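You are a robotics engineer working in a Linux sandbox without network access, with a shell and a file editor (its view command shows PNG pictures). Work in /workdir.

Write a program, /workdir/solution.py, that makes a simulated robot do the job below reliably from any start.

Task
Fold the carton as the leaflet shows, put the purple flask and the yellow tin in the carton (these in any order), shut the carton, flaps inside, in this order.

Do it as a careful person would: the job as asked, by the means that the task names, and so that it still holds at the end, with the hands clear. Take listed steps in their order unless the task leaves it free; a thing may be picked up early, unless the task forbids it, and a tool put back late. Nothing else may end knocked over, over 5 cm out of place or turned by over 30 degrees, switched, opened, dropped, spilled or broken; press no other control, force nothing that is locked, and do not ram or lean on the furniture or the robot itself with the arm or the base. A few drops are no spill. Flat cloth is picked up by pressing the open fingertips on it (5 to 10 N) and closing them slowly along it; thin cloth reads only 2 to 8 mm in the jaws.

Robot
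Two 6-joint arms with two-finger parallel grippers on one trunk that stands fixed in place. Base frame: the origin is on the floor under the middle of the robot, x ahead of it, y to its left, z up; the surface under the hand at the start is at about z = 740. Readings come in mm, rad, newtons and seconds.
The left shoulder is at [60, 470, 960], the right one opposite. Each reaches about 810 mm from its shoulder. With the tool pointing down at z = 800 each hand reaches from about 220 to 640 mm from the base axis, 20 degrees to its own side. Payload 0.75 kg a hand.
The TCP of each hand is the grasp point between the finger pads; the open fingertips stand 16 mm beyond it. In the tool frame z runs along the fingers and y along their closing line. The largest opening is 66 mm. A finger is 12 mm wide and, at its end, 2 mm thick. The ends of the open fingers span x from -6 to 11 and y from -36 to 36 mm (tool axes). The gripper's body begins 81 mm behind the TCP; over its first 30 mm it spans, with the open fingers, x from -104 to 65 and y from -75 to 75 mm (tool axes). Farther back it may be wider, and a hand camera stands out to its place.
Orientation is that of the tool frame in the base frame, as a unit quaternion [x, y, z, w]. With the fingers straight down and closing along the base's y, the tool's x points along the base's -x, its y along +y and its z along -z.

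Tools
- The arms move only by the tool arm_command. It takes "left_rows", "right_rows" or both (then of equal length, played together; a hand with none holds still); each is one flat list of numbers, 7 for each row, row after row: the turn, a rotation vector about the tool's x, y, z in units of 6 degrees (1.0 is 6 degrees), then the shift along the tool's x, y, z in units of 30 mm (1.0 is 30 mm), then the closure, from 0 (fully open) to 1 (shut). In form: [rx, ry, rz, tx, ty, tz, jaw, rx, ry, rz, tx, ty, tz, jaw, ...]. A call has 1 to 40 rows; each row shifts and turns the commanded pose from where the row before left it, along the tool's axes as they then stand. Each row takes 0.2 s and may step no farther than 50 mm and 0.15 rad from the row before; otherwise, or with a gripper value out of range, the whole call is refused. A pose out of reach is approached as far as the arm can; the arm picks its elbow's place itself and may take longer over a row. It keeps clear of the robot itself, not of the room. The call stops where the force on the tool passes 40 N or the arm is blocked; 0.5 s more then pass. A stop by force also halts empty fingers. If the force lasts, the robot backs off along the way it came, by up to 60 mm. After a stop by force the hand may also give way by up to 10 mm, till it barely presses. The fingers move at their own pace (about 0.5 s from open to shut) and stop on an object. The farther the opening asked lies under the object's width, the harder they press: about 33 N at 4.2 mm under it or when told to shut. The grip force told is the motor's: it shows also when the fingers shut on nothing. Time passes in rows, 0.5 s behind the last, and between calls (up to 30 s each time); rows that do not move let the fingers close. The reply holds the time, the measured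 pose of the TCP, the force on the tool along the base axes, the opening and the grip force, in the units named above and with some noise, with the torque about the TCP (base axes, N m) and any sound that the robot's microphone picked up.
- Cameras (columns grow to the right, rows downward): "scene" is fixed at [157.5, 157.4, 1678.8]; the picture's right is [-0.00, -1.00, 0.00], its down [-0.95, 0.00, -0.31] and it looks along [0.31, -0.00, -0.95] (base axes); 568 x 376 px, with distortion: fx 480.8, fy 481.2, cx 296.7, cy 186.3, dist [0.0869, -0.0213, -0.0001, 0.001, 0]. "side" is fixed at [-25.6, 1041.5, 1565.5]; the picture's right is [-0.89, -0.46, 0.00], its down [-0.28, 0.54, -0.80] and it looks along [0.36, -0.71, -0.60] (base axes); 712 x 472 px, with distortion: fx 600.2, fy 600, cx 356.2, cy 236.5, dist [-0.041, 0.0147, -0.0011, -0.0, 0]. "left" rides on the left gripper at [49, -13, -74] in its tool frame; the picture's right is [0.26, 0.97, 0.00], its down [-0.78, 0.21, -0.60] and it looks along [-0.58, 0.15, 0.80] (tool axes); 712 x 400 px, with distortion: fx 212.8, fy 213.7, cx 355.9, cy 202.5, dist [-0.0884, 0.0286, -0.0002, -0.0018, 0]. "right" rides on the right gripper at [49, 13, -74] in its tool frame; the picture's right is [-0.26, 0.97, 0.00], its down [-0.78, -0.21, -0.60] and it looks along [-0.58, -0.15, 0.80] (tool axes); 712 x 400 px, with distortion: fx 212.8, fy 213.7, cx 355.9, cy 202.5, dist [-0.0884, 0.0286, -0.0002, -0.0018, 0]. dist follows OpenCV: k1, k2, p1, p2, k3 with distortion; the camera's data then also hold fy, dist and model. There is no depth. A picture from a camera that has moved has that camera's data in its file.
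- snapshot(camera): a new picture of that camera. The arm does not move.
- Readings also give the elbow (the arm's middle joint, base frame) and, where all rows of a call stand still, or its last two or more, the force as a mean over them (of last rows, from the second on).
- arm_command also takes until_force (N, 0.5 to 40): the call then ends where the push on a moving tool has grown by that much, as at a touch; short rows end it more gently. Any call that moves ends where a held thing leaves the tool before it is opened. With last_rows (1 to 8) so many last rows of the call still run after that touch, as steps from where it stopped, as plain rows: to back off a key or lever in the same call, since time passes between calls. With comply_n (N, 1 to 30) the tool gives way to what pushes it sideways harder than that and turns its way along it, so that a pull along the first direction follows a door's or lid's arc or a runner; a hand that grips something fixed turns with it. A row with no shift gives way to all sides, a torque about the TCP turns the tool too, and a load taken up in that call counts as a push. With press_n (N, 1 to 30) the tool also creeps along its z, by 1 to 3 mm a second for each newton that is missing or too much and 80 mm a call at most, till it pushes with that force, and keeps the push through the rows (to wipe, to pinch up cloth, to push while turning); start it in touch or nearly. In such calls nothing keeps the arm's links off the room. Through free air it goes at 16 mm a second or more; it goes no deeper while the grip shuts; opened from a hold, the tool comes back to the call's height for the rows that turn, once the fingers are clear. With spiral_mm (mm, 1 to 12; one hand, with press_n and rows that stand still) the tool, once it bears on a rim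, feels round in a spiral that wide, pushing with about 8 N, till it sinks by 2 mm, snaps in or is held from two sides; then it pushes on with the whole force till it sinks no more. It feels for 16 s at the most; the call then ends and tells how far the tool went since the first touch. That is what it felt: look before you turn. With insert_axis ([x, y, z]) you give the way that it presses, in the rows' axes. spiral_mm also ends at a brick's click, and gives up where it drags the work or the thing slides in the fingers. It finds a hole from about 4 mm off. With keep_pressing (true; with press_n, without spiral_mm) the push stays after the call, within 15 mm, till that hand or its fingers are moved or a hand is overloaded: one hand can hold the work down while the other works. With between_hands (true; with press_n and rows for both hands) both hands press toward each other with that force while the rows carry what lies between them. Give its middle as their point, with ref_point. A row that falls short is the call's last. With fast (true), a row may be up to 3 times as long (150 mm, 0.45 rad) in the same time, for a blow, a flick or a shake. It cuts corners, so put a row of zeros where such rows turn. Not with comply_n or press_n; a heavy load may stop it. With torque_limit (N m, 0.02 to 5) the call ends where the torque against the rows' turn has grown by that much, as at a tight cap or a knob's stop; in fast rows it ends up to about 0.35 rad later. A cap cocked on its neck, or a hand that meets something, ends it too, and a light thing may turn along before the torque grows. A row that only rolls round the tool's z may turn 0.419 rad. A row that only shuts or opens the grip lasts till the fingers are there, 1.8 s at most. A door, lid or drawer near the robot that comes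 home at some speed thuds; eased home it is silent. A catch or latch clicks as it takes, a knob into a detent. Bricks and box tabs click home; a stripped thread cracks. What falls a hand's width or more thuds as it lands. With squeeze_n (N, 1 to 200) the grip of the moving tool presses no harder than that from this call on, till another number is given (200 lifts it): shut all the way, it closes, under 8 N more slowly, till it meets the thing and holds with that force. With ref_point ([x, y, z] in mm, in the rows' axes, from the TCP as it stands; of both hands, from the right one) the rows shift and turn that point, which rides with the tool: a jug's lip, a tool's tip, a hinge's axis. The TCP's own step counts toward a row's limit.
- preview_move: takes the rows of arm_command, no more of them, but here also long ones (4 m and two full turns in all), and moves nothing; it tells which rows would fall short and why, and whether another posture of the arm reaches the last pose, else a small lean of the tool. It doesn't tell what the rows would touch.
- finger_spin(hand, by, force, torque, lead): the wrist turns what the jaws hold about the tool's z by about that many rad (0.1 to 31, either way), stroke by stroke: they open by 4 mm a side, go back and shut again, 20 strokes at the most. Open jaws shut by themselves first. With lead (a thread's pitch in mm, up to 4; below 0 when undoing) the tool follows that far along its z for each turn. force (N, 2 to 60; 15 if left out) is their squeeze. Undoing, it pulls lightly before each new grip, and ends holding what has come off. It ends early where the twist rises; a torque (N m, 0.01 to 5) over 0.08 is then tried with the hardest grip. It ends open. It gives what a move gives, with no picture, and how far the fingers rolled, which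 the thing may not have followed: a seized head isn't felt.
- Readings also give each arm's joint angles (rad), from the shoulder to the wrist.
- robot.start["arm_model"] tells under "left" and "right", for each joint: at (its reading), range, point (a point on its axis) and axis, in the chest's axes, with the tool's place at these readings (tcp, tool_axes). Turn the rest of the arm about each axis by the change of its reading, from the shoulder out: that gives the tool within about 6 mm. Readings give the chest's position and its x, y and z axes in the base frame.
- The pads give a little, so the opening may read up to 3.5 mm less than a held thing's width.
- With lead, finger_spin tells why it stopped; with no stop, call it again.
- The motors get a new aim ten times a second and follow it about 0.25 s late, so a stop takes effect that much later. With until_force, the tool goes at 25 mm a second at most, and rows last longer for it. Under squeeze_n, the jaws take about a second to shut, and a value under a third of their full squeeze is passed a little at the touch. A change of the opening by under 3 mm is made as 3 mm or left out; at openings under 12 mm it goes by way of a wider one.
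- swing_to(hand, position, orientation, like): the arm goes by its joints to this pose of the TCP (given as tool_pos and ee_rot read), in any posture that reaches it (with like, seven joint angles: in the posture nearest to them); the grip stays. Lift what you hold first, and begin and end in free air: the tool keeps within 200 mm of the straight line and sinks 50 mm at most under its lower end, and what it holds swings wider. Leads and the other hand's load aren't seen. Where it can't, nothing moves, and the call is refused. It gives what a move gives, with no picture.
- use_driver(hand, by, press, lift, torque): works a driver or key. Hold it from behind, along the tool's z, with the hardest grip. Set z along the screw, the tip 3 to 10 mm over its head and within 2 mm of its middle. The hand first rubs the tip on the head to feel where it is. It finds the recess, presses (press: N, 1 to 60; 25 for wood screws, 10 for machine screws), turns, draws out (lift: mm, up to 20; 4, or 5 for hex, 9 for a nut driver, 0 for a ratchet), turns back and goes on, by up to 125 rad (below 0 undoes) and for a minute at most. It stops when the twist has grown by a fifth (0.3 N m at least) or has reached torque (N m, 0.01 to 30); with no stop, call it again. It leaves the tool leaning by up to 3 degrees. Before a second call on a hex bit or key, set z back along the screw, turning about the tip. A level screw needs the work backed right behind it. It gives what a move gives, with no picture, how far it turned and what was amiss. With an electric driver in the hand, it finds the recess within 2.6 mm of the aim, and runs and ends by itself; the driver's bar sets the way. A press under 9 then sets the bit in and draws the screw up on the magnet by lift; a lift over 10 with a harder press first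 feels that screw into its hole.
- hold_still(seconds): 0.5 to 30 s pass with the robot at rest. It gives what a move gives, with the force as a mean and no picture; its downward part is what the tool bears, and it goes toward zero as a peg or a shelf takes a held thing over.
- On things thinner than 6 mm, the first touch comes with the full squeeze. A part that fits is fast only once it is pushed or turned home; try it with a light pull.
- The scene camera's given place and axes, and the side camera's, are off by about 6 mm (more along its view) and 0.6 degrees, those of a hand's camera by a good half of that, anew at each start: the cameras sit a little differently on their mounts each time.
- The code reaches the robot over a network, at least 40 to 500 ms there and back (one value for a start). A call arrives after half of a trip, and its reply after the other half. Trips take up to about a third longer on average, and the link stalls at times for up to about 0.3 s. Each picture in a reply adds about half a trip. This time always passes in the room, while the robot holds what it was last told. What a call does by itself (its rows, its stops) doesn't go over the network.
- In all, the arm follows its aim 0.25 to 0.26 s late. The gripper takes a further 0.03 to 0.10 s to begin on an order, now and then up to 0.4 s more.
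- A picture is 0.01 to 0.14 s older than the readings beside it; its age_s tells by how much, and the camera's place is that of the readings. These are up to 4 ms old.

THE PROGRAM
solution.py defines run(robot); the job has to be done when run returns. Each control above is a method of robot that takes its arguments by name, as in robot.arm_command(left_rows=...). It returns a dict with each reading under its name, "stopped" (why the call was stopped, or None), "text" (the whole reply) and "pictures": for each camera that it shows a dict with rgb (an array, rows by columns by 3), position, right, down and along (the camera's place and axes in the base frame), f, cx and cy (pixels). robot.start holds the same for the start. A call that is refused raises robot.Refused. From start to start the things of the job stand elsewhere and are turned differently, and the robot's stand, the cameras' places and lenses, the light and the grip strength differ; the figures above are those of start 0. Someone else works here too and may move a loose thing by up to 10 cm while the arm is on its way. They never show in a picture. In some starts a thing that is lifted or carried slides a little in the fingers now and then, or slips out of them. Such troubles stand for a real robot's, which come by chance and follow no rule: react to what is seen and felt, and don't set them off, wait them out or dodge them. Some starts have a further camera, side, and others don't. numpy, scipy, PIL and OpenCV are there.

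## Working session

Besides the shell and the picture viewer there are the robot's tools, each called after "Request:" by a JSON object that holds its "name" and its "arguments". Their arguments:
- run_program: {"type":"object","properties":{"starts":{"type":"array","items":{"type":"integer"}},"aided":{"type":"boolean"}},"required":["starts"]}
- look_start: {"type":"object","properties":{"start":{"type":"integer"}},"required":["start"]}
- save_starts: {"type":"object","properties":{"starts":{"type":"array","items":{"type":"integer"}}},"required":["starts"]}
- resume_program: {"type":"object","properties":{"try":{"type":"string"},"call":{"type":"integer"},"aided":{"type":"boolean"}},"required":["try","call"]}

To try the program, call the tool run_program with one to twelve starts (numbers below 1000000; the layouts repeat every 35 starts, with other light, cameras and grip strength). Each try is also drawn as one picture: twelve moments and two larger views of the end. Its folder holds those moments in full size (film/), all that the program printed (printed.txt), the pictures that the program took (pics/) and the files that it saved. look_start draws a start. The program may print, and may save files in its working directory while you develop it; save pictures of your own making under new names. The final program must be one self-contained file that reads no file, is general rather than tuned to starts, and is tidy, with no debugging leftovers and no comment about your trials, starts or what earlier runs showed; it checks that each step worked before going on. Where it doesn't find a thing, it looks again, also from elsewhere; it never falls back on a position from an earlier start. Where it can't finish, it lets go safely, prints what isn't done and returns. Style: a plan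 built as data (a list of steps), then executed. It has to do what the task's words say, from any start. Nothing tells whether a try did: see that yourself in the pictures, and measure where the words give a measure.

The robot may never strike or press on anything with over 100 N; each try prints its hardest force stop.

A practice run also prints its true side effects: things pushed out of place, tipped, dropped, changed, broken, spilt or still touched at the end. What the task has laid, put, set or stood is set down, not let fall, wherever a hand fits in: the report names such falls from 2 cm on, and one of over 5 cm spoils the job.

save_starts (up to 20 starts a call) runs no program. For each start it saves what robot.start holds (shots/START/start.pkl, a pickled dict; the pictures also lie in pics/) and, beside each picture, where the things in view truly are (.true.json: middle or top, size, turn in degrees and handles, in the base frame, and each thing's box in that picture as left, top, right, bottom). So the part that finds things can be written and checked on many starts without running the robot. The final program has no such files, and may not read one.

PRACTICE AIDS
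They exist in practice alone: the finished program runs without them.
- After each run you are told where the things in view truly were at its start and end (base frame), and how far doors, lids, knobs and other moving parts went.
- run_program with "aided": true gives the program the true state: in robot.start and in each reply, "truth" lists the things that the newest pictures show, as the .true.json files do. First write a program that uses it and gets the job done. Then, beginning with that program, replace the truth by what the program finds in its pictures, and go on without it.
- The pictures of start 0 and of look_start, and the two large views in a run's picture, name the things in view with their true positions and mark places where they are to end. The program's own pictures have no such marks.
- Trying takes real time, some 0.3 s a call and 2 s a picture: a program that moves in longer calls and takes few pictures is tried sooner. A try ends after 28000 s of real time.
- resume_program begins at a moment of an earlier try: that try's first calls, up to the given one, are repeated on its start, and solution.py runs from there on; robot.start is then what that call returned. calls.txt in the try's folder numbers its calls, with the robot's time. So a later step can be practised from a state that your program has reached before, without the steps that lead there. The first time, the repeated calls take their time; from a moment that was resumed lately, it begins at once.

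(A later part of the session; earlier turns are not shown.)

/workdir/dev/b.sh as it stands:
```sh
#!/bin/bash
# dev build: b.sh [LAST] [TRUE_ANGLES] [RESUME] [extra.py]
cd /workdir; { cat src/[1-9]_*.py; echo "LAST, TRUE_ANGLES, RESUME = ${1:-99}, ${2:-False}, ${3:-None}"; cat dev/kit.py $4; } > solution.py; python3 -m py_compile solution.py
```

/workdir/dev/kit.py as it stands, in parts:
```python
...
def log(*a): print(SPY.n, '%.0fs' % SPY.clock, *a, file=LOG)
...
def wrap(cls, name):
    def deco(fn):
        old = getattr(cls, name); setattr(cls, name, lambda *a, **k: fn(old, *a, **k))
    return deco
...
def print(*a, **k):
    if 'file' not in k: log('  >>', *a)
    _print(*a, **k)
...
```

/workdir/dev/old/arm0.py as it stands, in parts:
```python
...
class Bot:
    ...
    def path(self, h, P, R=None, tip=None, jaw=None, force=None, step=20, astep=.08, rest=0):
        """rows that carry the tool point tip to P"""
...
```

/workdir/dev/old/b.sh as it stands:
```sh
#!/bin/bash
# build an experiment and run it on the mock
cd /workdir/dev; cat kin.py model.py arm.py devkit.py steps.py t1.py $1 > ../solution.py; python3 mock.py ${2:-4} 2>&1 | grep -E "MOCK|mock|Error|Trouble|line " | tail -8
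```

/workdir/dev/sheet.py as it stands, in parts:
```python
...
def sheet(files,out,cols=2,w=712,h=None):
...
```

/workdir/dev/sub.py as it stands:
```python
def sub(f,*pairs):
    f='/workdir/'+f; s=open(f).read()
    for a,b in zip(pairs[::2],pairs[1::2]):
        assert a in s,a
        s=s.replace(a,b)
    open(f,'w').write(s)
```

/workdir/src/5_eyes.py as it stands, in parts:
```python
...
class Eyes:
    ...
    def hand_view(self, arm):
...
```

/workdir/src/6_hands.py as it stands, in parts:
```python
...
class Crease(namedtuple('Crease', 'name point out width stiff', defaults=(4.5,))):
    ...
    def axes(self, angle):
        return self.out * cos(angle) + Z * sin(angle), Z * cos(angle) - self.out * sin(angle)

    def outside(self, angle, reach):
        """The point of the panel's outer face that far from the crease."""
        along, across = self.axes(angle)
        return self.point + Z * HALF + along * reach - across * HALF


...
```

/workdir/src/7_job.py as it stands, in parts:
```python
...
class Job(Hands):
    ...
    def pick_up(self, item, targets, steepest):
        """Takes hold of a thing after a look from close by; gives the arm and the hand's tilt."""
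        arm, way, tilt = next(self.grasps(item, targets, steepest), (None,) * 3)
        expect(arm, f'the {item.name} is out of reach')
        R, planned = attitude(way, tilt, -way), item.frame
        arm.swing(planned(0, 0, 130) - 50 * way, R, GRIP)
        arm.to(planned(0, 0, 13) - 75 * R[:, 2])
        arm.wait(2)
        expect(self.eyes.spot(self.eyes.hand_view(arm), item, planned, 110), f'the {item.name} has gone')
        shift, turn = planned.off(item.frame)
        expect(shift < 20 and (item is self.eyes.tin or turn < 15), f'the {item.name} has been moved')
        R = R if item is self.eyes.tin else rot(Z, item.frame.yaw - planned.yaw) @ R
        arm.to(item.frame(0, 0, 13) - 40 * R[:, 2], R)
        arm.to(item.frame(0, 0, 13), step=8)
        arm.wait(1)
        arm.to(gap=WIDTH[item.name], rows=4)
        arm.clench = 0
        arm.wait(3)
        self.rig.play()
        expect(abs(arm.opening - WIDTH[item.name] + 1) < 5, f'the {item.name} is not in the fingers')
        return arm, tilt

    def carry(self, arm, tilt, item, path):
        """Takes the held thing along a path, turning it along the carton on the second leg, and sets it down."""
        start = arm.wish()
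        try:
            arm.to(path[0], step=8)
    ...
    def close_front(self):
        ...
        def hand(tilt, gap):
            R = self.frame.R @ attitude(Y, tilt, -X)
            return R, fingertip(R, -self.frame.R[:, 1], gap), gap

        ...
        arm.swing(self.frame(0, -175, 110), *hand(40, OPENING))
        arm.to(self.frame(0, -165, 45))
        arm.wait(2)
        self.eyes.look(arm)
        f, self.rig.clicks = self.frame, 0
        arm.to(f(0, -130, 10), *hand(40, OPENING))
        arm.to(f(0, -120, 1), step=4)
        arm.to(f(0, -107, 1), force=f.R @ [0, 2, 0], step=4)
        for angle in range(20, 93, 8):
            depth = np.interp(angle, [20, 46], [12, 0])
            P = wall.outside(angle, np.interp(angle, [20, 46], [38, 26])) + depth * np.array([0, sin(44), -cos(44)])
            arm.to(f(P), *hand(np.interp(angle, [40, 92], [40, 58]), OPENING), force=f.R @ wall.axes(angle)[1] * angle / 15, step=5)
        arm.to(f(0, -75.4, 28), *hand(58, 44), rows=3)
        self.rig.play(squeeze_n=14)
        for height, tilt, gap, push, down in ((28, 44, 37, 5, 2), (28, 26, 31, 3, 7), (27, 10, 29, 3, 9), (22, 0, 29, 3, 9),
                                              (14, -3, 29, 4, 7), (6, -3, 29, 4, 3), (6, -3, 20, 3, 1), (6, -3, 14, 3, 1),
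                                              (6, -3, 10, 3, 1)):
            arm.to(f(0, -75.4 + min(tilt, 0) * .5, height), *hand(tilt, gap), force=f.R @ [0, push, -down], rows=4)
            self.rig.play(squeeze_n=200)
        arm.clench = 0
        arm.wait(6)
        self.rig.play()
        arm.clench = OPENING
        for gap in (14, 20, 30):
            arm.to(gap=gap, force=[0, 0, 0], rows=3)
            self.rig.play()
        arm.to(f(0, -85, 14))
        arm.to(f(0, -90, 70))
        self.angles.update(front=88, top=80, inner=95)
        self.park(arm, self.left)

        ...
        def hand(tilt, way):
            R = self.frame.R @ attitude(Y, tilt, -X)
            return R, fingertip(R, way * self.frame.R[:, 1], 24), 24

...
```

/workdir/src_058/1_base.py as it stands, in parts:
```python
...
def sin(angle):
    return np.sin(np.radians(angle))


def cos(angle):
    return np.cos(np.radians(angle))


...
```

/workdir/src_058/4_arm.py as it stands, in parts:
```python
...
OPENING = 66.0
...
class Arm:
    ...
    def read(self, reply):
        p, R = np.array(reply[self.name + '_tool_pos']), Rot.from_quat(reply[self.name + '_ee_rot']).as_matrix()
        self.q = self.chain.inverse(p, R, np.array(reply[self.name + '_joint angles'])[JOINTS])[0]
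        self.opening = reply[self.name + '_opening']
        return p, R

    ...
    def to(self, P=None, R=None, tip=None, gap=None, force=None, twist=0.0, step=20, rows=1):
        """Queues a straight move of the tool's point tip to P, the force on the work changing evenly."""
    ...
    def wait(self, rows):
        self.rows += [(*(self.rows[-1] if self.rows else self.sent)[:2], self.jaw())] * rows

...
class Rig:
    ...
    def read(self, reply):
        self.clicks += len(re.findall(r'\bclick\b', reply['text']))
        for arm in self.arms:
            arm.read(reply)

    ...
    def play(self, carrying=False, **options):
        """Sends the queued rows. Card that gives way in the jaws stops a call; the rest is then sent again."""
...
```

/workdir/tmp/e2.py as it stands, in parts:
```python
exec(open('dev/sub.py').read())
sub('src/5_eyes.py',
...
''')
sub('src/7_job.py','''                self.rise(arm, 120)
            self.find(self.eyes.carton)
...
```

```bash
cd /workdir && cat > tmp/e3.py <<'EOF'
exec(open('dev/sub.py').read())
sub('src/7_job.py',
'''(6, -3, 29, 4, 3), (6, -3, 20, 3, 1), (6, -3, 14, 3, 1),
                                              (6, -3, 10, 3, 1)):''','''(6, -3, 29, 4, 3), (6, -3, 20, 3, 1)):''',
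'''        arm.clench = 0
        arm.wait(6)
        self.rig.play()
        arm.clench = OPENING
        for gap in (14, 20, 30):
            arm.to(gap=gap, force=[0, 0, 0], rows=3)
            self.rig.play()
''','''        arm.clench = 0
        arm.to(gap=9, force=f.R @ [0, 1, -1], rows=8)
        for squeeze in (6, 8, 11):
            arm.wait(6)
            self.rig.play(squeeze_n=squeeze)
        arm.clench = OPENING
        for gap in (14, 20, 30):
            arm.to(gap=gap, force=[0, 0, 0], rows=3)
            self.rig.play(squeeze_n=200)
''')
EOF
python3 tmp/e3.py; cat > tmp/snap.py <<'EOF'
@wrap(Rig, 'play')
def _(old, rig, **k):
    moving = [a for a in rig.arms if a.rows]; old(rig, **k)
    if 'squeeze_n' in k and k['squeeze_n'] == 200 and moving and moving[-1].gap > 25 and moving[-1].wrench.any(): JOB.eyes.hand_view(moving[-1])
EOF
dev/b.sh 12 False "('059_start5',11)" tmp/snap.py
```

```text
(no output)
```

Request:
{"name": "resume_program", "arguments": {"try": "059_start5", "call": 165, "aided": true}}

```text
start 5: the program ran to its end; ended at 709 s after 65 calls; force stops 0; side effects: none; picture: runs/060_start5/film.png
truly, at the start (base frame, mm): carton middle [318.0, -2.0, 741.0], turned -12.0 degrees; purple flask middle [543.0, 77.0, 753.0], turned -21.0 degrees; carton inside top [318.0, -1.0, 743.0], turned -12.0 degrees; yellow tin middle [474.0, -191.0, 753.0], turned 83.0 degrees; purple t-shirt middle [434.0, 659.0, 758.0], its own corners (two of the hem, then the upper outer ends) [[217.0, 773.0, 742.0], [267.0, 477.0, 742.0], [532.0, 414.0, 743.0], [549.0, 803.0, 748.0]], the middle of its top edge [601.0, 667.0, 747.0], 34% lying open; battery cell middle [400.0, -322.0, 752.0], turned -90.0 degrees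; battery cell middle [510.0, -322.0, 752.0], turned -90.0 degrees; parts board middle [455.0, -350.0, 743.0], turned -90.0 degrees; orange roller middle [426.0, -390.0, 755.0], turned 0.0 degrees; orange roller middle [372.0, -390.0, 755.0], turned 180.0 degrees; large gear middle [275.0, -315.0, 752.0], turned 90.0 degrees; orange roller middle [484.0, -390.0, 755.0], turned 180.0 degrees; carton right front ear middle [396.0, -115.0, 741.0], turned to 0.0 degrees (shut 90.0, open 0.0); carton inner wall middle [289.0, -137.0, 741.0], turned to 0.0 degrees (shut 90.0, open 0.0); orange roller middle [540.0, -390.0, 755.0], turned 180.0 degrees; carton wall top middle [294.0, -115.0, 741.0], turned to 0.0 degrees (shut 90.0, open 0.0)
truly, at the end (base frame, mm): carton middle [292.0, -4.0, 742.0], turned -1.0 degrees; purple flask middle [543.0, 77.0, 753.0], turned -21.0 degrees; carton inside top [292.0, -2.0, 743.0], turned -1.0 degrees; yellow tin middle [536.0, -194.0, 753.0], turned 82.0 degrees; brass pinion middle [275.0, -460.0, 750.0], turned 90.0 degrees; orange roller middle [372.0, -390.0, 755.0], turned 180.0 degrees; blue gear middle [275.0, -395.0, 750.0], turned 90.0 degrees; orange roller middle [426.0, -390.0, 755.0], turned 0.0 degrees; turntable base middle [439.0, -545.0, 764.0], turned -90.0 degrees; battery cell middle [400.0, -322.0, 752.0], turned -90.0 degrees; orange roller middle [484.0, -390.0, 755.0], turned 180.0 degrees; large gear middle [275.0, -315.0, 752.0], turned 90.0 degrees; speed knob middle [275.0, -625.0, 750.0], turned 90.0 degrees; parts board middle [455.0, -350.0, 743.0], turned -90.0 degrees; purple t-shirt middle [434.0, 659.0, 758.0], its own corners (two of the hem, then the upper outer ends) [[217.0, 773.0, 742.0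], [267.0, 477.0, 742.0], [532.0, 414.0, 743.0], [549.0, 803.0, 748.0]], the middle of its top edge [601.0, 667.0, 747.0], 34% lying open; orange roller middle [540.0, -390.0, 755.0], turned 180.0 degrees
truly, parts that move: carton right front ear turns from 90 (shut) to 0 (open) degrees: 0 at the start, -18.8 to 151.9 on the way, 89.4 at the end; carton inner wall turns from 90 (shut) to 0 (open) degrees: 0 at the start, -0.6 to 108 on the way, 99.9 at the end; carton wall top turns from 90 (shut) to 0 (open) degrees: 0 at the start, -0.1 to 113 on the way, 72.7 at the end; carton back wall turns from 90 (shut) to 0 (open) degrees: -0 at the start, -0.4 to 0.3 on the way, -0.4 at the end; carton lid turns from 90 (shut) to 0 (open) degrees: 0 at the start, -0.2 to 0 on the way, -0 at the end; carton left back ear turns from 90 (shut) to 0 (open) degrees: 0 at the start, -11.1 to 153 on the way, 89.5 at the end; carton left lid wing turns from 90 (shut) to 0 (open) degrees: 0 at the start, 0 to 0.2 on the way, 0.2 at the end; carton right back ear turns from 90 (shut) to 0 (open) degrees: 0 at the start, -18.8 to 154.1 on the way, 89.6 at the end
Trouble with "lock the tabs": the tabs have not clicked home
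Trouble with "lock the tabs": the tabs have not clicked home
Trouble with "lock the tabs": the tabs have not clicked home
Trouble with "lock the tabs": the tabs have not clicked home
FAILED 12 lock the tabs
END carton=292,-4,742,-1,0 pflask=543,77,753,-21,0 ytin=536,-194,753,82,0 ffear=89 inner=100 top=73 nbear=90 fbear=90 nside=88 fside=88 front=89 nfear=89
```

```bash
cd /workdir && S(){ awk "/STEP $2 /,/STEP $3 /" runs/$1/log.txt | cut -c1-175; }; S 060_start5 11 12 | sed -n 6,24p; ls runs/060_start5/pics | head -20; python3 - <<'EOF'
import sys,glob,cv2
sys.path.insert(0,'/workdir/dev')
from sheet import sheet
fs=sorted(glob.glob('/workdir/runs/060_start5/pics/*right.png'),key=lambda f:int(f.split('/')[-1].split('_')[0]))
print([f.split('/')[-1] for f in fs])
EOF
```

```text
170 580s   r(-4 -73 29) e(-4 2 1) F(0 2 -0) o45.0/44  carton=295,-3,741,0,0 ffear=101 top=58 front=91 nfear=101 
171 582s   r(-5 -73 27) e(-5 2 -1) F(0 -0 4) o36.6/37  inner=4 top=62 
173 584s   r(-5 -73 30) e(-5 2 2) F(2 -0 -7) o31.1/31  ffear=103 inner=26 top=59 nside=81 fside=81 nfear=103 
175 586s   r(-4 -74 35) e(-4 1 8) F(3 5 -16) o29.8/29  inner=39 PEAK32
177 588s   r(-4 -75 18) e(-4 1 -4) F(-0 -1 -1) o28.2/29  ffear=90 inner=51 top=91 nside=89 fside=89 front=87 nfear=90 
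179 590s   r(-4 -74 13) e(-4 3 -1) F(0 1 -3) o28.5/29  top=96 front=89 nfear=91 
181 592s   r(-3 -73 9) e(-3 4 3) F(1 2 -4) o29.2/29  ffear=93 front=91 nfear=93 
183 595s   r(-3 -74 7) e(-3 3 1) F(-1 -2 4) o22.3/20  ffear=89 inner=67 top=92 front=88 nfear=89 
184 598s   r(-5 -75 7) e(-5 2 1) F(-1 -9 8) o22.1/0  inner=70 top=90 
185 601s   r(-6 -76 7) e(-6 1 1) F(-0 -8 7) o21.6/0  inner=73 top=88 
186 603s   r(-5 -75 7) e(-5 2 1) F(-1 -8 8) o19.5/0  carton=293,-4,741,0,0 inner=80 top=83 
187 605s   r(-4 -77 6) e(-4 0 0) F(1 -0 1) o13.7/14  inner=108 top=70 
188 607s   r(-2 -77 6) e(-2 -0 0) F(0 -1 1) o20.7/20   
189 608s   r(-2 -77 6) e(-2 -0 0) F(0 -1 2) o30.0/30   
191 624s   r(-3 -60 136) e(-3 0 1) F(1 -0 -0) o66.0/66   
192 624s   look right (299.4 -10.3 -1.0) err(5.4 -6.3 -1.0) 66/0 tw(0.4 -0.2 0.0)
192 624s   measure front 90.0 true 90
193 629s STEP 12 lock the tabs
208_left.json
208_left.png
210_right.json
210_right.png
213_right.json
213_right.png
215_right.json
215_right.png
218_right.json
218_right.png
220_right.json
220_right.png
222_right.json
222_right.png
224_right.json
224_right.png
235_right.json
235_right.png
238_right.json
238_right.png
['210_right.png', '213_right.png', '215_right.png', '218_right.png', '220_right.png', '222_right.png', '224_right.png', '235_right.png', '238_right.png', '249_right.png', '259_right.png', '269_right.png']
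```

```bash
cd /workdir && python3 - <<'EOF'
import sys,glob,cv2
sys.path.insert(0,'/workdir/dev')
from sheet import sheet
ims=[cv2.imread(f'/workdir/runs/060_start5/pics/{n}_right.png') for n in (213,215,218,220,224,238)]
sheet(ims,'/workdir/tmp/s.png',2,712)
EOF
```

```text
(no output)
```

View /workdir/tmp/s.png

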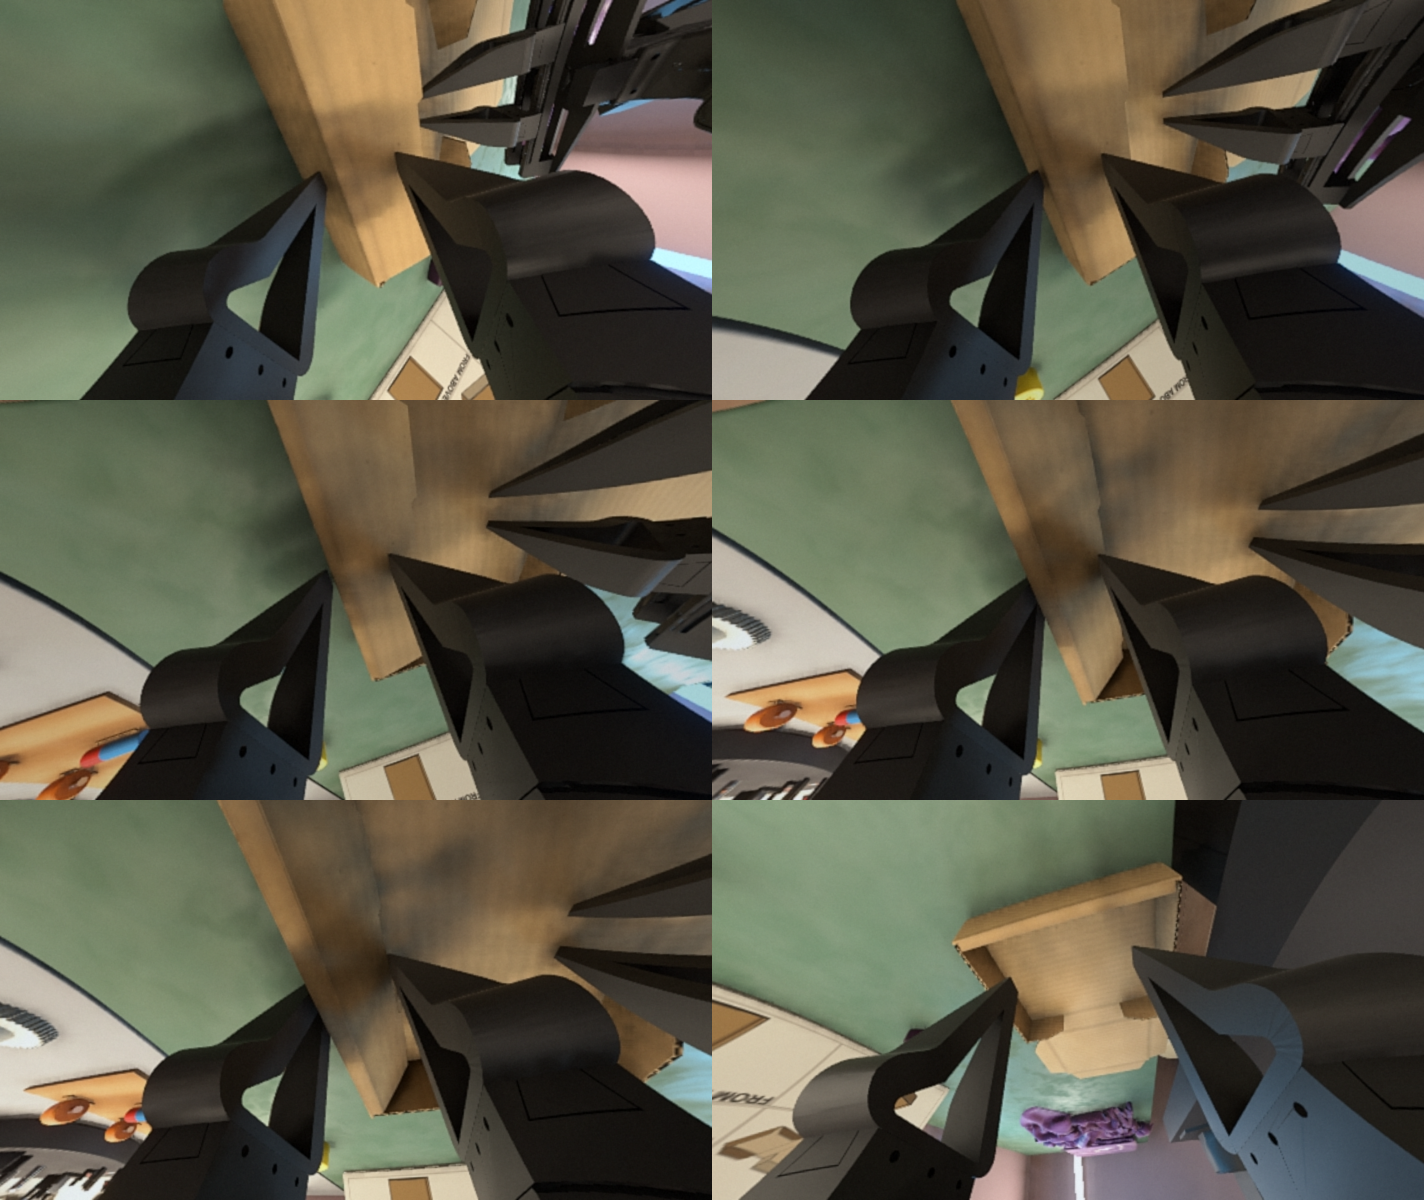

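```bash
cd /workdir && cat > tmp/e3.py <<'EOF'
exec(open('dev/sub.py').read())
sub('src/7_job.py',
'''        arm.clench = 0
        arm.to(gap=9, force=f.R @ [0, 1, -1], rows=8)
        for squeeze in (6, 8, 11):
            arm.wait(6)
            self.rig.play(squeeze_n=squeeze)
''','''        arm.clench = 0
        arm.to(gap=9, force=[0, 0, -1], rows=4)
        arm.wait(3)
        self.rig.play()
        arm.to(force=-4 * Z)
        for squeeze in (14, 9, 6, 4, 2):
            arm.wait(4)
            self.rig.play(squeeze_n=squeeze)
''')
EOF
python3 tmp/e3.py; dev/b.sh 12 False "('059_start5',11)"
```

```text
(no output)
```

Request:
{"name": "resume_program", "arguments": {"try": "059_start5", "call": 165, "aided": true}}

```text
start 5: the program ran to its end; ended at 643 s after 31 calls; force stops 0; side effects: none; picture: runs/061_start5/film.png
truly, at the start (base frame, mm): carton middle [318.0, -2.0, 741.0], turned -12.0 degrees; purple flask middle [543.0, 77.0, 753.0], turned -21.0 degrees; carton inside top [318.0, -1.0, 743.0], turned -12.0 degrees; yellow tin middle [474.0, -191.0, 753.0], turned 83.0 degrees; purple t-shirt middle [434.0, 659.0, 758.0], its own corners (two of the hem, then the upper outer ends) [[217.0, 773.0, 742.0], [267.0, 477.0, 742.0], [532.0, 414.0, 743.0], [549.0, 803.0, 748.0]], the middle of its top edge [601.0, 667.0, 747.0], 34% lying open; battery cell middle [400.0, -322.0, 752.0], turned -90.0 degrees; battery cell middle [510.0, -322.0, 752.0], turned -90.0 degrees; parts board middle [455.0, -350.0, 743.0], turned -90.0 degrees; orange roller middle [426.0, -390.0, 755.0], turned 0.0 degrees; orange roller middle [372.0, -390.0, 755.0], turned 180.0 degrees; large gear middle [275.0, -315.0, 752.0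], turned 90.0 degrees; orange roller middle [484.0, -390.0, 755.0], turned 180.0 degrees; carton right front ear middle [396.0, -115.0, 741.0], turned to 0.0 degrees (shut 90.0, open 0.0); carton inner wall middle [289.0, -137.0, 741.0], turned to 0.0 degrees (shut 90.0, open 0.0); orange roller middle [540.0, -390.0, 755.0], turned 180.0 degrees; carton wall top middle [294.0, -115.0, 741.0], turned to 0.0 degrees (shut 90.0, open 0.0)
truly, at the end (base frame, mm): carton middle [296.0, -3.0, 742.0], turned 0.0 degrees; purple flask middle [543.0, 77.0, 753.0], turned -21.0 degrees; carton inside top [296.0, -1.0, 743.0], turned 0.0 degrees; yellow tin middle [536.0, -194.0, 753.0], turned 82.0 degrees; brass pinion middle [275.0, -460.0, 750.0], turned 90.0 degrees; orange roller middle [372.0, -390.0, 755.0], turned 180.0 degrees; blue gear middle [275.0, -395.0, 750.0], turned 90.0 degrees; orange roller middle [426.0, -390.0, 755.0], turned 0.0 degrees; turntable base middle [439.0, -545.0, 764.0], turned -90.0 degrees; battery cell middle [400.0, -322.0, 752.0], turned -90.0 degrees; large gear middle [275.0, -315.0, 752.0], turned 90.0 degrees; orange roller middle [484.0, -390.0, 755.0], turned 180.0 degrees; speed knob middle [275.0, -625.0, 750.0], turned 90.0 degrees; parts board middle [455.0, -350.0, 743.0], turned -90.0 degrees; purple t-shirt middle [434.0, 659.0, 758.0], its own corners (two of the hem, then the upper outer ends) [[217.0, 773.0, 742.0], [267.0, 477.0, 742.0], [532.0, 414.0, 743.0], [549.0, 803.0, 748.0]], the middle of its top edge [601.0, 667.0, 747.0], 34% lying open; orange roller middle [540.0, -390.0, 755.0], turned 180.0 degrees
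truly, parts that move: carton right front ear turns from 90 (shut) to 0 (open) degrees: 0 at the start, 0 to 103.5 on the way, 89.6 at the end; carton inner wall turns from 90 (shut) to 0 (open) degrees: 0 at the start, 0 to 109.5 on the way, 98.2 at the end; carton wall top turns from 90 (shut) to 0 (open) degrees: 0 at the start, 0 to 94.7 on the way, 80.6 at the end; carton left back ear turns from 90 (shut) to 0 (open) degrees: 89.6 at the start, 89.5 to 89.6 on the way, 89.5 at the end; carton right back ear turns from 90 (shut) to 0 (open) degrees: 89.6 at the start, 89.6 to 89.6 on the way, 89.6 at the end; carton back wall turns from 90 (shut) to 0 (open) degrees: -0.1 at the start, -0.1 to 0.2 on the way, -0 at the end; carton left side turns from 90 (shut) to 0 (open) degrees: 78.9 at the start, 78.9 to 89.9 on the way, 88.2 at the end; carton right side turns from 90 (shut) to 0 (open) degrees: 79.6 at the start, 79.6 to 89.9 on the way, 88.2 at the end
ok to 13
END carton=296,-3,742,0,0 pflask=543,77,753,-21,0 ytin=536,-194,753,82,0 ffear=90 inner=98 top=81 nbear=90 fbear=90 nside=88 fside=88 front=89 nfear=90
```

```bash
cd /workdir && cat > dev/S <<'EOF'
#!/bin/bash
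# S RUN FROM TO : part of a log
awk "/STEP $2 /,/STEP $3 /" /workdir/runs/$1*/log.txt | cut -c1-${W:-170}
EOF
chmod +x dev/S; dev/S 061_start5 11 13 | sed -n 6,40p
```

```text
170 580s   r(-3 -74 28) e(-3 2 0) F(-1 -1 3) o48.7/44  carton=296,-3,741,0,0 ffear=99 top=58 front=90 nfear=100 
171 582s   r(-5 -73 27) e(-5 2 -1) F(0 -0 3) o37.4/37  ffear=103 inner=2 top=61 nfear=103 
172 583s   r(-4 -73 31) e(-4 2 3) F(2 0 -8) o31.5/31  inner=28 top=57 nside=81 front=92 
173 585s   r(-4 -72 35) e(-4 3 8) F(3 5 -16) o27.5/29  inner=47 top=54 fside=82 PEAK31
174 587s   r(-3 -74 22) e(-3 1 -0) F(1 1 -6) o28.2/29  ffear=91 inner=58 top=81 nside=88 fside=88 front=88 nfear=91 
175 588s   r(-4 -74 13) e(-4 3 -1) F(0 -0 -1) o28.5/29  inner=54 top=94 nside=89 fside=89 
176 590s   r(-3 -73 8) e(-3 3 2) F(2 3 -5) o29.1/29  front=90 
177 592s   r(-3 -74 7) e(-3 3 1) F(0 -1 1) o22.1/20  ffear=89 inner=68 top=91 front=88 nfear=89 
178 594s   r(-3 -73 8) e(-3 4 2) F(-0 -5 3) o8.5/0  inner=110 top=71 nside=88 fside=88 front=90 
179 595s   r(-3 -73 7) e(-3 4 1) F(-1 -5 1) o8.5/0   
180 597s   r(-3 -73 7) e(-3 4 1) F(-0 -5 0) o8.5/0   
181 598s   r(-3 -73 7) e(-3 4 1) F(-0 -5 0) o8.5/0   
182 600s   r(-3 -73 7) e(-3 4 1) F(0 -4 -1) o8.5/0   
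183 602s   r(-3 -73 7) e(-3 4 1) F(0 -4 -1) o8.5/0   
184 603s    ! arm_command heard: click, click
184 603s   r(-3 -76 6) e(-3 1 0) F(2 0 -1) o13.5/14  inner=98 top=80 
185 605s   r(-3 -76 7) e(-3 0 1) F(1 -0 -0) o20.7/20   
186 606s   r(-3 -77 7) e(-3 0 1) F(1 -1 1) o30.4/30   
188 622s   r(-2 -59 137) e(-2 1 2) F(1 0 -1) o66.0/66   
189 622s   look right (300.9 -8.7 -0.7) err(4.9 -5.7 -0.7) 62/0 tw(0.3 -0.0 0.2)
189 622s   measure front 88.5 true 89
190 627s STEP 12 lock the tabs
191 631s   r(-3 -66 101) e(-3 3 1) F(1 -2 1) o60.0/60   
192 631s   look right (300.3 -6.7 -0.8) err(4.3 -3.7 -0.8) 191/13 tw(-0.0 -0.0 0.3)
193 635s   r(-4 -69 42) e(-4 0 0) F(1 -1 -3) o60.0/60   
194 637s   r(-4 -69 42) e(-4 -0 0) F(1 -1 -8) o60.0/60   
195 642s   >> ok to 13
196 642s   >> END carton=296,-3,742,0,0 pflask=543,77,753,-21,0 ytin=536,-194,753,82,0 ffear=90 inner=98 top=81 nbear=90 fbear=90 nside=88 fside=88 front=89 nfear=90
```

```bash
cd /workdir && python3 - <<'EOF'
s=open('src/7_job.py').read()
a=s.index("        for angle in range(20, 93, 8):"); b=s.index("        arm.to(f(0, -85, 14))")
s=s[:a]+'''        for angle in np.linspace(20, 82, 9):
            depth = np.interp(angle, [20, 46], [12, 0])
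            P = wall.outside(angle, np.interp(angle, [20, 46], [38, 26])) + depth * np.array([0, sin(44), -cos(44)])
            arm.to(f(P), *hand(np.interp(angle, [40, 82], [40, 60]), OPENING), force=f.R @ wall.axes(angle)[1] * angle / 18, step=5)
        arm.to(f(wall.outside(82, 27)), *hand(60, 48), rows=3)
        self.rig.play(squeeze_n=14)
        for angle, reach, tilt, gap, push, down in ((82, 27, 46, 41, 4, 1), (82, 27, 30, 36, 3, 4), (82, 26, 16, 33, 2, 6),
                                                    (82, 21, 10, 32, 2, 6), (80, 13, 10, 30, 3, 5), (77, 5, 13, 29, 3, 2),
                                                    (77, 5, 13, 20, 3, 1)):
            arm.to(f(wall.outside(angle, reach)), *hand(tilt, gap), force=f.R @ [0, push, -down], rows=4)
            self.rig.play(squeeze_n=200)
        arm.clench = 0
        arm.to(gap=9, force=f.R @ [0, 2, 0], rows=3)
        arm.wait(3)
        self.rig.play()
        for angle in (82, 87, 92):
            arm.to(f(wall.outside(angle, 5)), *hand(90 - angle, 9), force=f.R @ [0, 2, -3], rows=3)
            self.rig.play()
        arm.clench = OPENING
        for gap in (14, 30):
            arm.to(gap=gap, force=[0, 0, 0], rows=3)
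            self.rig.play()
'''+s[b:]
open('src/7_job.py','w').write(s)
EOF
dev/b.sh 12 False "('059_start5',11)"
```

```text
(no output)
```

Request:
{"name": "resume_program", "arguments": {"try": "059_start5", "call": 165, "aided": true}}

```text
start 5: the program ran to its end; ended at 717 s after 60 calls; force stops 0; side effects: none; picture: runs/062_start5/film.png
truly, at the start (base frame, mm): carton middle [318.0, -2.0, 741.0], turned -12.0 degrees; purple flask middle [543.0, 77.0, 753.0], turned -21.0 degrees; carton inside top [318.0, -1.0, 743.0], turned -12.0 degrees; yellow tin middle [474.0, -191.0, 753.0], turned 83.0 degrees; purple t-shirt middle [434.0, 659.0, 758.0], its own corners (two of the hem, then the upper outer ends) [[217.0, 773.0, 742.0], [267.0, 477.0, 742.0], [532.0, 414.0, 743.0], [549.0, 803.0, 748.0]], the middle of its top edge [601.0, 667.0, 747.0], 34% lying open; battery cell middle [400.0, -322.0, 752.0], turned -90.0 degrees; battery cell middle [510.0, -322.0, 752.0], turned -90.0 degrees; parts board middle [455.0, -350.0, 743.0], turned -90.0 degrees; orange roller middle [426.0, -390.0, 755.0], turned 0.0 degrees; orange roller middle [372.0, -390.0, 755.0], turned 180.0 degrees; large gear middle [275.0, -315.0, 752.0], turned 90.0 degrees; orange roller middle [484.0, -390.0, 755.0], turned 180.0 degrees; carton right front ear middle [396.0, -115.0, 741.0], turned to 0.0 degrees (shut 90.0, open 0.0); carton inner wall middle [289.0, -137.0, 741.0], turned to 0.0 degrees (shut 90.0, open 0.0); orange roller middle [540.0, -390.0, 755.0], turned 180.0 degrees; carton wall top middle [294.0, -115.0, 741.0], turned to 0.0 degrees (shut 90.0, open 0.0)
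truly, at the end (base frame, mm): carton middle [296.0, -2.0, 742.0], turned 0.0 degrees; purple flask middle [543.0, 77.0, 753.0], turned -21.0 degrees; carton inside top [296.0, 0.0, 743.0], turned 0.0 degrees; yellow tin middle [536.0, -194.0, 753.0], turned 82.0 degrees; brass pinion middle [275.0, -460.0, 750.0], turned 90.0 degrees; orange roller middle [372.0, -390.0, 755.0], turned 180.0 degrees; blue gear middle [275.0, -395.0, 750.0], turned 90.0 degrees; orange roller middle [426.0, -390.0, 755.0], turned 0.0 degrees; turntable base middle [439.0, -545.0, 764.0], turned -90.0 degrees; battery cell middle [400.0, -322.0, 752.0], turned -90.0 degrees; orange roller middle [484.0, -390.0, 755.0], turned 180.0 degrees; large gear middle [275.0, -315.0, 752.0], turned 90.0 degrees; speed knob middle [275.0, -625.0, 750.0], turned 90.0 degrees; parts board middle [455.0, -350.0, 743.0], turned -90.0 degrees; purple t-shirt middle [434.0, 659.0, 758.0], its own corners (two of the hem, then the upper outer ends) [[217.0, 773.0, 742.0], [267.0, 477.0, 742.0], [532.0, 414.0, 743.0], [549.0, 803.0, 748.0]], the middle of its top edge [601.0, 667.0, 747.0], 34% lying open; orange roller middle [540.0, -390.0, 755.0], turned 180.0 degrees
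truly, parts that move: carton right front ear turns from 90 (shut) to 0 (open) degrees: 0 at the start, 0 to 106.8 on the way, 89.6 at the end; carton inner wall turns from 90 (shut) to 0 (open) degrees: 0 at the start, 0 to 98.1 on the way, 97.3 at the end; carton wall top turns from 90 (shut) to 0 (open) degrees: 0 at the start, 0 to 99.2 on the way, 81.5 at the end; carton left back ear turns from 90 (shut) to 0 (open) degrees: 89.6 at the start, 89.5 to 89.6 on the way, 89.5 at the end; carton right back ear turns from 90 (shut) to 0 (open) degrees: 89.6 at the start, 89.5 to 89.6 on the way, 89.5 at the end; carton back wall turns from 90 (shut) to 0 (open) degrees: -0.1 at the start, -0.1 to 0.5 on the way, 0.1 at the end; carton left side turns from 90 (shut) to 0 (open) degrees: 78.9 at the start, 78.9 to 92.1 on the way, 88.3 at the end; carton right side turns from 90 (shut) to 0 (open) degrees: 79.6 at the start, 79.5 to 92.1 on the way, 88.3 at the end
Trouble with "raise the front wall and roll it over the ears": the front rests at 54 degrees
ok to 13
END carton=296,-2,742,0,0 pflask=543,77,753,-21,0 ytin=536,-194,753,82,0 ffear=90 inner=97 top=82 nbear=90 fbear=90 nside=88 fside=88 front=89 nfear=90
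```

```bash
cd /workdir && dev/S 062_start5 11 13 | sed -n 6,40p
```

```text
170 580s   r(-2 -77 30) e(-2 2 2) F(-1 -1 4) o47.8/48  carton=296,-3,741,0,0 ffear=90 top=63 front=83 
171 582s   r(-4 -77 27) e(-4 2 -1) F(-1 -2 5) o40.5/41  ffear=92 inner=2 top=68 nfear=93 
172 583s   r(-4 -77 29) e(-4 2 1) F(2 0 -4) o37.6/36  ffear=102 inner=6 top=73 nside=82 fside=82 front=88 nfear=103 
173 585s   r(-4 -75 29) e(-4 4 2) F(1 -1 -6) o32.5/33  ffear=104 inner=8 top=90 nside=90 fside=90 nfear=106 
174 587s   r(-3 -74 29) e(-3 5 7) F(3 3 -14) o31.7/32  ffear=107 inner=11 nside=92 fside=92 front=90 nfear=108 
175 588s   r(-3 -73 27) e(-3 4 14) F(5 8 -21) o32.1/30  inner=18 top=87 
176 590s   r(-2 -72 23) e(-2 4 17) F(7 12 -26) o31.2/29  ffear=105 inner=32 top=82 nfear=105 PEAK32
177 593s    ! arm_command stopped in row 4 (right hand): the held thing left the tool; the commanded pose is now the measured one
180 595s   r(-0 -72 21) e(-0 5 16) F(6 11 -22) o19.3/20  ffear=92 inner=42 top=99 nfear=92 
181 597s   r(0 -71 21) e(0 5 16) F(6 8 -21) o15.2/0  carton=297,-1,741,1,0 ffear=90 inner=55 nfear=90 
182 599s   r(0 -71 21) e(0 5 15) F(4 6 -21) o15.4/0   PEAK32
183 600s   r(0 -71 22) e(0 4 15) F(3 4 -19) o15.9/0   PEAK30
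184 601s   r(1 -71 22) e(1 4 15) F(3 3 -17) o16.7/0   PEAK31
185 604s   r(1 -71 22) e(1 4 15) F(4 5 -19) o17.2/14   PEAK32
186 606s   r(1 -73 9) e(1 3 3) F(-0 -1 -2) o30.0/30  inner=49 top=97 front=88 
188 622s   r(0 -60 136) e(0 0 1) F(-1 -1 0) o65.7/66  ffear=88 inner=31 top=65 nside=82 fside=83 front=52 nfear=88 
189 622s   look right (302.0 -8.5 -0.6) err(5.0 -6.5 -0.6) 60/0 tw(-0.1 0.1 0.0)
189 622s   measure front 54.0 true 52
189 622s   >> Trouble with "raise the front wall and roll it over the ears": the front rests at 54 degrees
192 627s   r(0 -59 136) e(0 0 0) F(-0 -1 0) o65.7/66   
194 630s   look scene (302.5 -7.5 -0.6) err(5.5 -5.5 -0.6) 266/0 tw(0.0 0.0 0.0)
194 630s   spot scene carton (302.5 -7.5 -0.6) err(5.5 -5.5 -0.6)
195 636s   r(0 -58 136) e(0 2 1) F(-0 -1 -0) o65.7/66   
196 636s   look right (302.3 -7.5 -0.7) err(5.3 -5.5 -0.7) 57/7 tw(0.0 0.2 0.3)
196 636s   measure front 54.0 true 52
198 646s   l(-0 39 50) e(-0 -1 -0) F(-0 1 1) o17.6/18   
199 646s   look left (302.6 -8.2 -0.6) err(5.6 -6.2 -0.6) 37/0 tw(-0.0 0.2 -0.2)
200 653s   l(-0 40 3) e(-0 -0 1) F(-1 1 -19) o17.6/18 r(-0 -165 45) e(-0 0 0) F(-0 -0 2) o65.7/66  carton=297,-3,741,0,0 
201 653s   look right (305.2 -8.1 0.2) err(8.2 -5.1 0.2) 57/8 tw(-0.2 0.4 0.7)
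202 660s   r(-0 -76 30) e(-0 3 2) F(-1 1 0) o48.0/48  top=62 front=84 nfear=90 
203 661s   r(-3 -78 26) e(-3 2 -1) F(-0 -0 3) o41.7/41  front=81 
204 663s   r(-2 -78 27) e(-2 1 -1) F(-0 -1 -1) o36.1/36  top=66 
205 664s   r(-2 -76 27) e(-2 3 0) F(0 -1 -4) o33.2/33  ffear=90 inner=46 nside=85 front=85 nfear=95 
206 666s   r(-2 -77 21) e(-2 1 -1) F(1 1 -5) o33.1/32  top=83 nside=88 fside=88 nfear=89 
207 668s   r(-2 -75 13) e(-2 3 -1) F(0 -0 -2) o29.9/30  inner=51 top=89 nside=89 fside=89 
```

```bash
cd /workdir && dev/S 062_start5 11 13 | sed -n 41,56p; dev/S 059_start5 7 8 | tail -13
```

```text
208 669s   r(-2 -74 6) e(-2 2 -0) F(1 1 -1) o27.8/29  inner=54 top=95 front=88 
209 671s   r(-2 -73 6) e(-2 3 -0) F(-0 -1 2) o21.7/20  inner=62 
210 674s   r(-2 -73 6) e(-2 3 0) F(-1 -7 6) o17.6/0  inner=81 top=83 
211 675s   r(-2 -74 8) e(-2 3 2) F(1 -1 -4) o15.7/0  inner=88 top=79 
212 676s   r(-2 -73 10) e(-2 2 3) F(1 -1 -5) o15.4/0   
213 678s   r(-2 -73 11) e(-2 2 4) F(2 1 -8) o15.5/0  inner=94 top=74 nside=88 fside=88 front=90 nfear=92 
214 680s    ! arm_command heard: click, click
214 680s   r(-1 -75 7) e(-1 -0 1) F(1 1 -2) o14.4/14  inner=98 top=81 nfear=90 
215 681s   r(-0 -74 7) e(-0 1 1) F(1 1 -3) o30.2/30   
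217 697s   r(1 -58 136) e(1 2 1) F(-0 -1 -1) o66.0/66   
218 697s   look right (302.6 -7.4 -0.6) err(6.6 -5.4 -0.6) 61/0 tw(0.5 -0.2 0.4)
218 697s   measure front 88.5 true 89
219 702s STEP 12 lock the tabs
220 706s   r(-0 -67 100) e(-0 2 -0) F(-0 -2 1) o60.0/60   
221 706s   look right (301.2 -5.4 -1.0) err(5.2 -3.4 -1.0) 189/11 tw(0.1 -0.1 0.2)
222 710s   r(-1 -67 42) e(-1 2 0) F(0 -1 -4) o59.7/60   
114 349s   l(53 104 96) e(-2 -1 1) F(1 0 -0) o20.1/20 r(-3 -6 3) e(-3 -1 0) F(0 -1 -19) o53.9/54   
115 349s   look left (369.4 -44.1 0.6) err(4.4 -5.1 -0.4) 96/0 tw(0.0 0.0 -0.1)
116 355s   l(72 62 22) e(2 4 -0) F(0 -2 -1) o11.5/13  fbear=152 fside=88 
117 361s   held fbear=154
118 366s   l(-57 104 95) e(-2 -1 -0) F(1 1 1) o20.3/20  fbear=90 fside=78 
119 366s   look left (368.9 -44.2 0.4) err(4.9 -4.2 -0.6) 77/2 tw(0.4 -0.2 0.8)
120 372s   l(-71 60 21) e(-2 2 -1) F(1 -2 -1) o12.9/13  nbear=152 nside=90 
121 378s   held 
123 395s   l(-2 70 137) e(-2 -1 2) F(1 -0 -1) o66.0/66  nbear=90 nside=78 
124 395s   look left (369.1 -45.9 0.3) err(5.1 -5.9 -0.7) 155/0 tw(0.3 0.2 -0.1)
124 395s   measure far back ear 91.5 true 90
124 395s   measure near back ear 93.0 true 90
125 400s STEP 8 turn in the front ears
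```

```bash
cd /workdir && for r in runs/059_start*; do echo -n "$r: "; for s in fside nside; do awk '/STEP 4 /,/STEP 9 /' $r/log.txt | grep -o "$s=[0-9]*" | cut -d= -f2 | tr '\n' ' '; echo -n " | "; done; grep -A7 "STEP 11" $r/log.txt >/dev/null; dev/S $(basename $r) 11 12 | head -18 | grep -o "PEAK[0-9]*\|click, click" | tr '\n' ' '; echo; done
```

```text
runs/059_start0: 31 12 138 143 83 88 79 82 79  | 2 32 13 138 142 83 93 80 91 81  | PEAK32 PEAK38 
runs/059_start1: 30 11 138 143 83 89 79 84 78  | 2 30 12 137 140 82 87 92 79 93 90 80  | PEAK32 click, click 
runs/059_start2: 31 12 138 143 83 92 88 79 90 80  | 31 12 137 141 82 94 80 88 79  | 
runs/059_start3: 31 12 137 142 83 86 79 84 79  | 31 12 138 142 82 93 91 79 90 92 80  | PEAK32 
runs/059_start4: 31 12 138 144 83 78 83 78  | 32 12 139 144 84 93 81 92 82  | 
runs/059_start5: 31 12 138 143 83 88 78 90 80  | 2 32 13 137 140 81 90 78 89 79  | PEAK32 
runs/059_start6: 31 12 139 144 83 88 79 88 79  | 2 32 12 137 140 81 90 79 92 78  | 
runs/059_start9: 32 12 138 143 83 85 78 85 79  | 5 37 16 138 143 83 94 80 93 80  | PEAK35 
```

```bash
cd /workdir; ls; wc -l src/*; cat dev/b.sh; cat dev/S
```

```text
__pycache__
dev
pics
runs
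shots
solution.py
src
src_058
start0
tmp
   84 src/1_base.py
   93 src/2_things.py
  219 src/3_vision.py
  231 src/4_arm.py
  134 src/5_eyes.py
  225 src/6_hands.py
  495 src/7_job.py
   61 src/8_plan.py
 1542 total
#!/bin/bash
# dev build: b.sh [LAST] [TRUE_ANGLES] [RESUME] [extra.py]
cd /workdir; { cat src/[1-9]_*.py; echo "LAST, TRUE_ANGLES, RESUME = ${1:-99}, ${2:-False}, ${3:-None}"; cat dev/kit.py $4; } > solution.py; python3 -m py_compile solution.py
#!/bin/bash
# S RUN FROM TO : part of a log
awk "/STEP $2 /,/STEP $3 /" /workdir/runs/$1*/log.txt | cut -c1-${W:-170}
```

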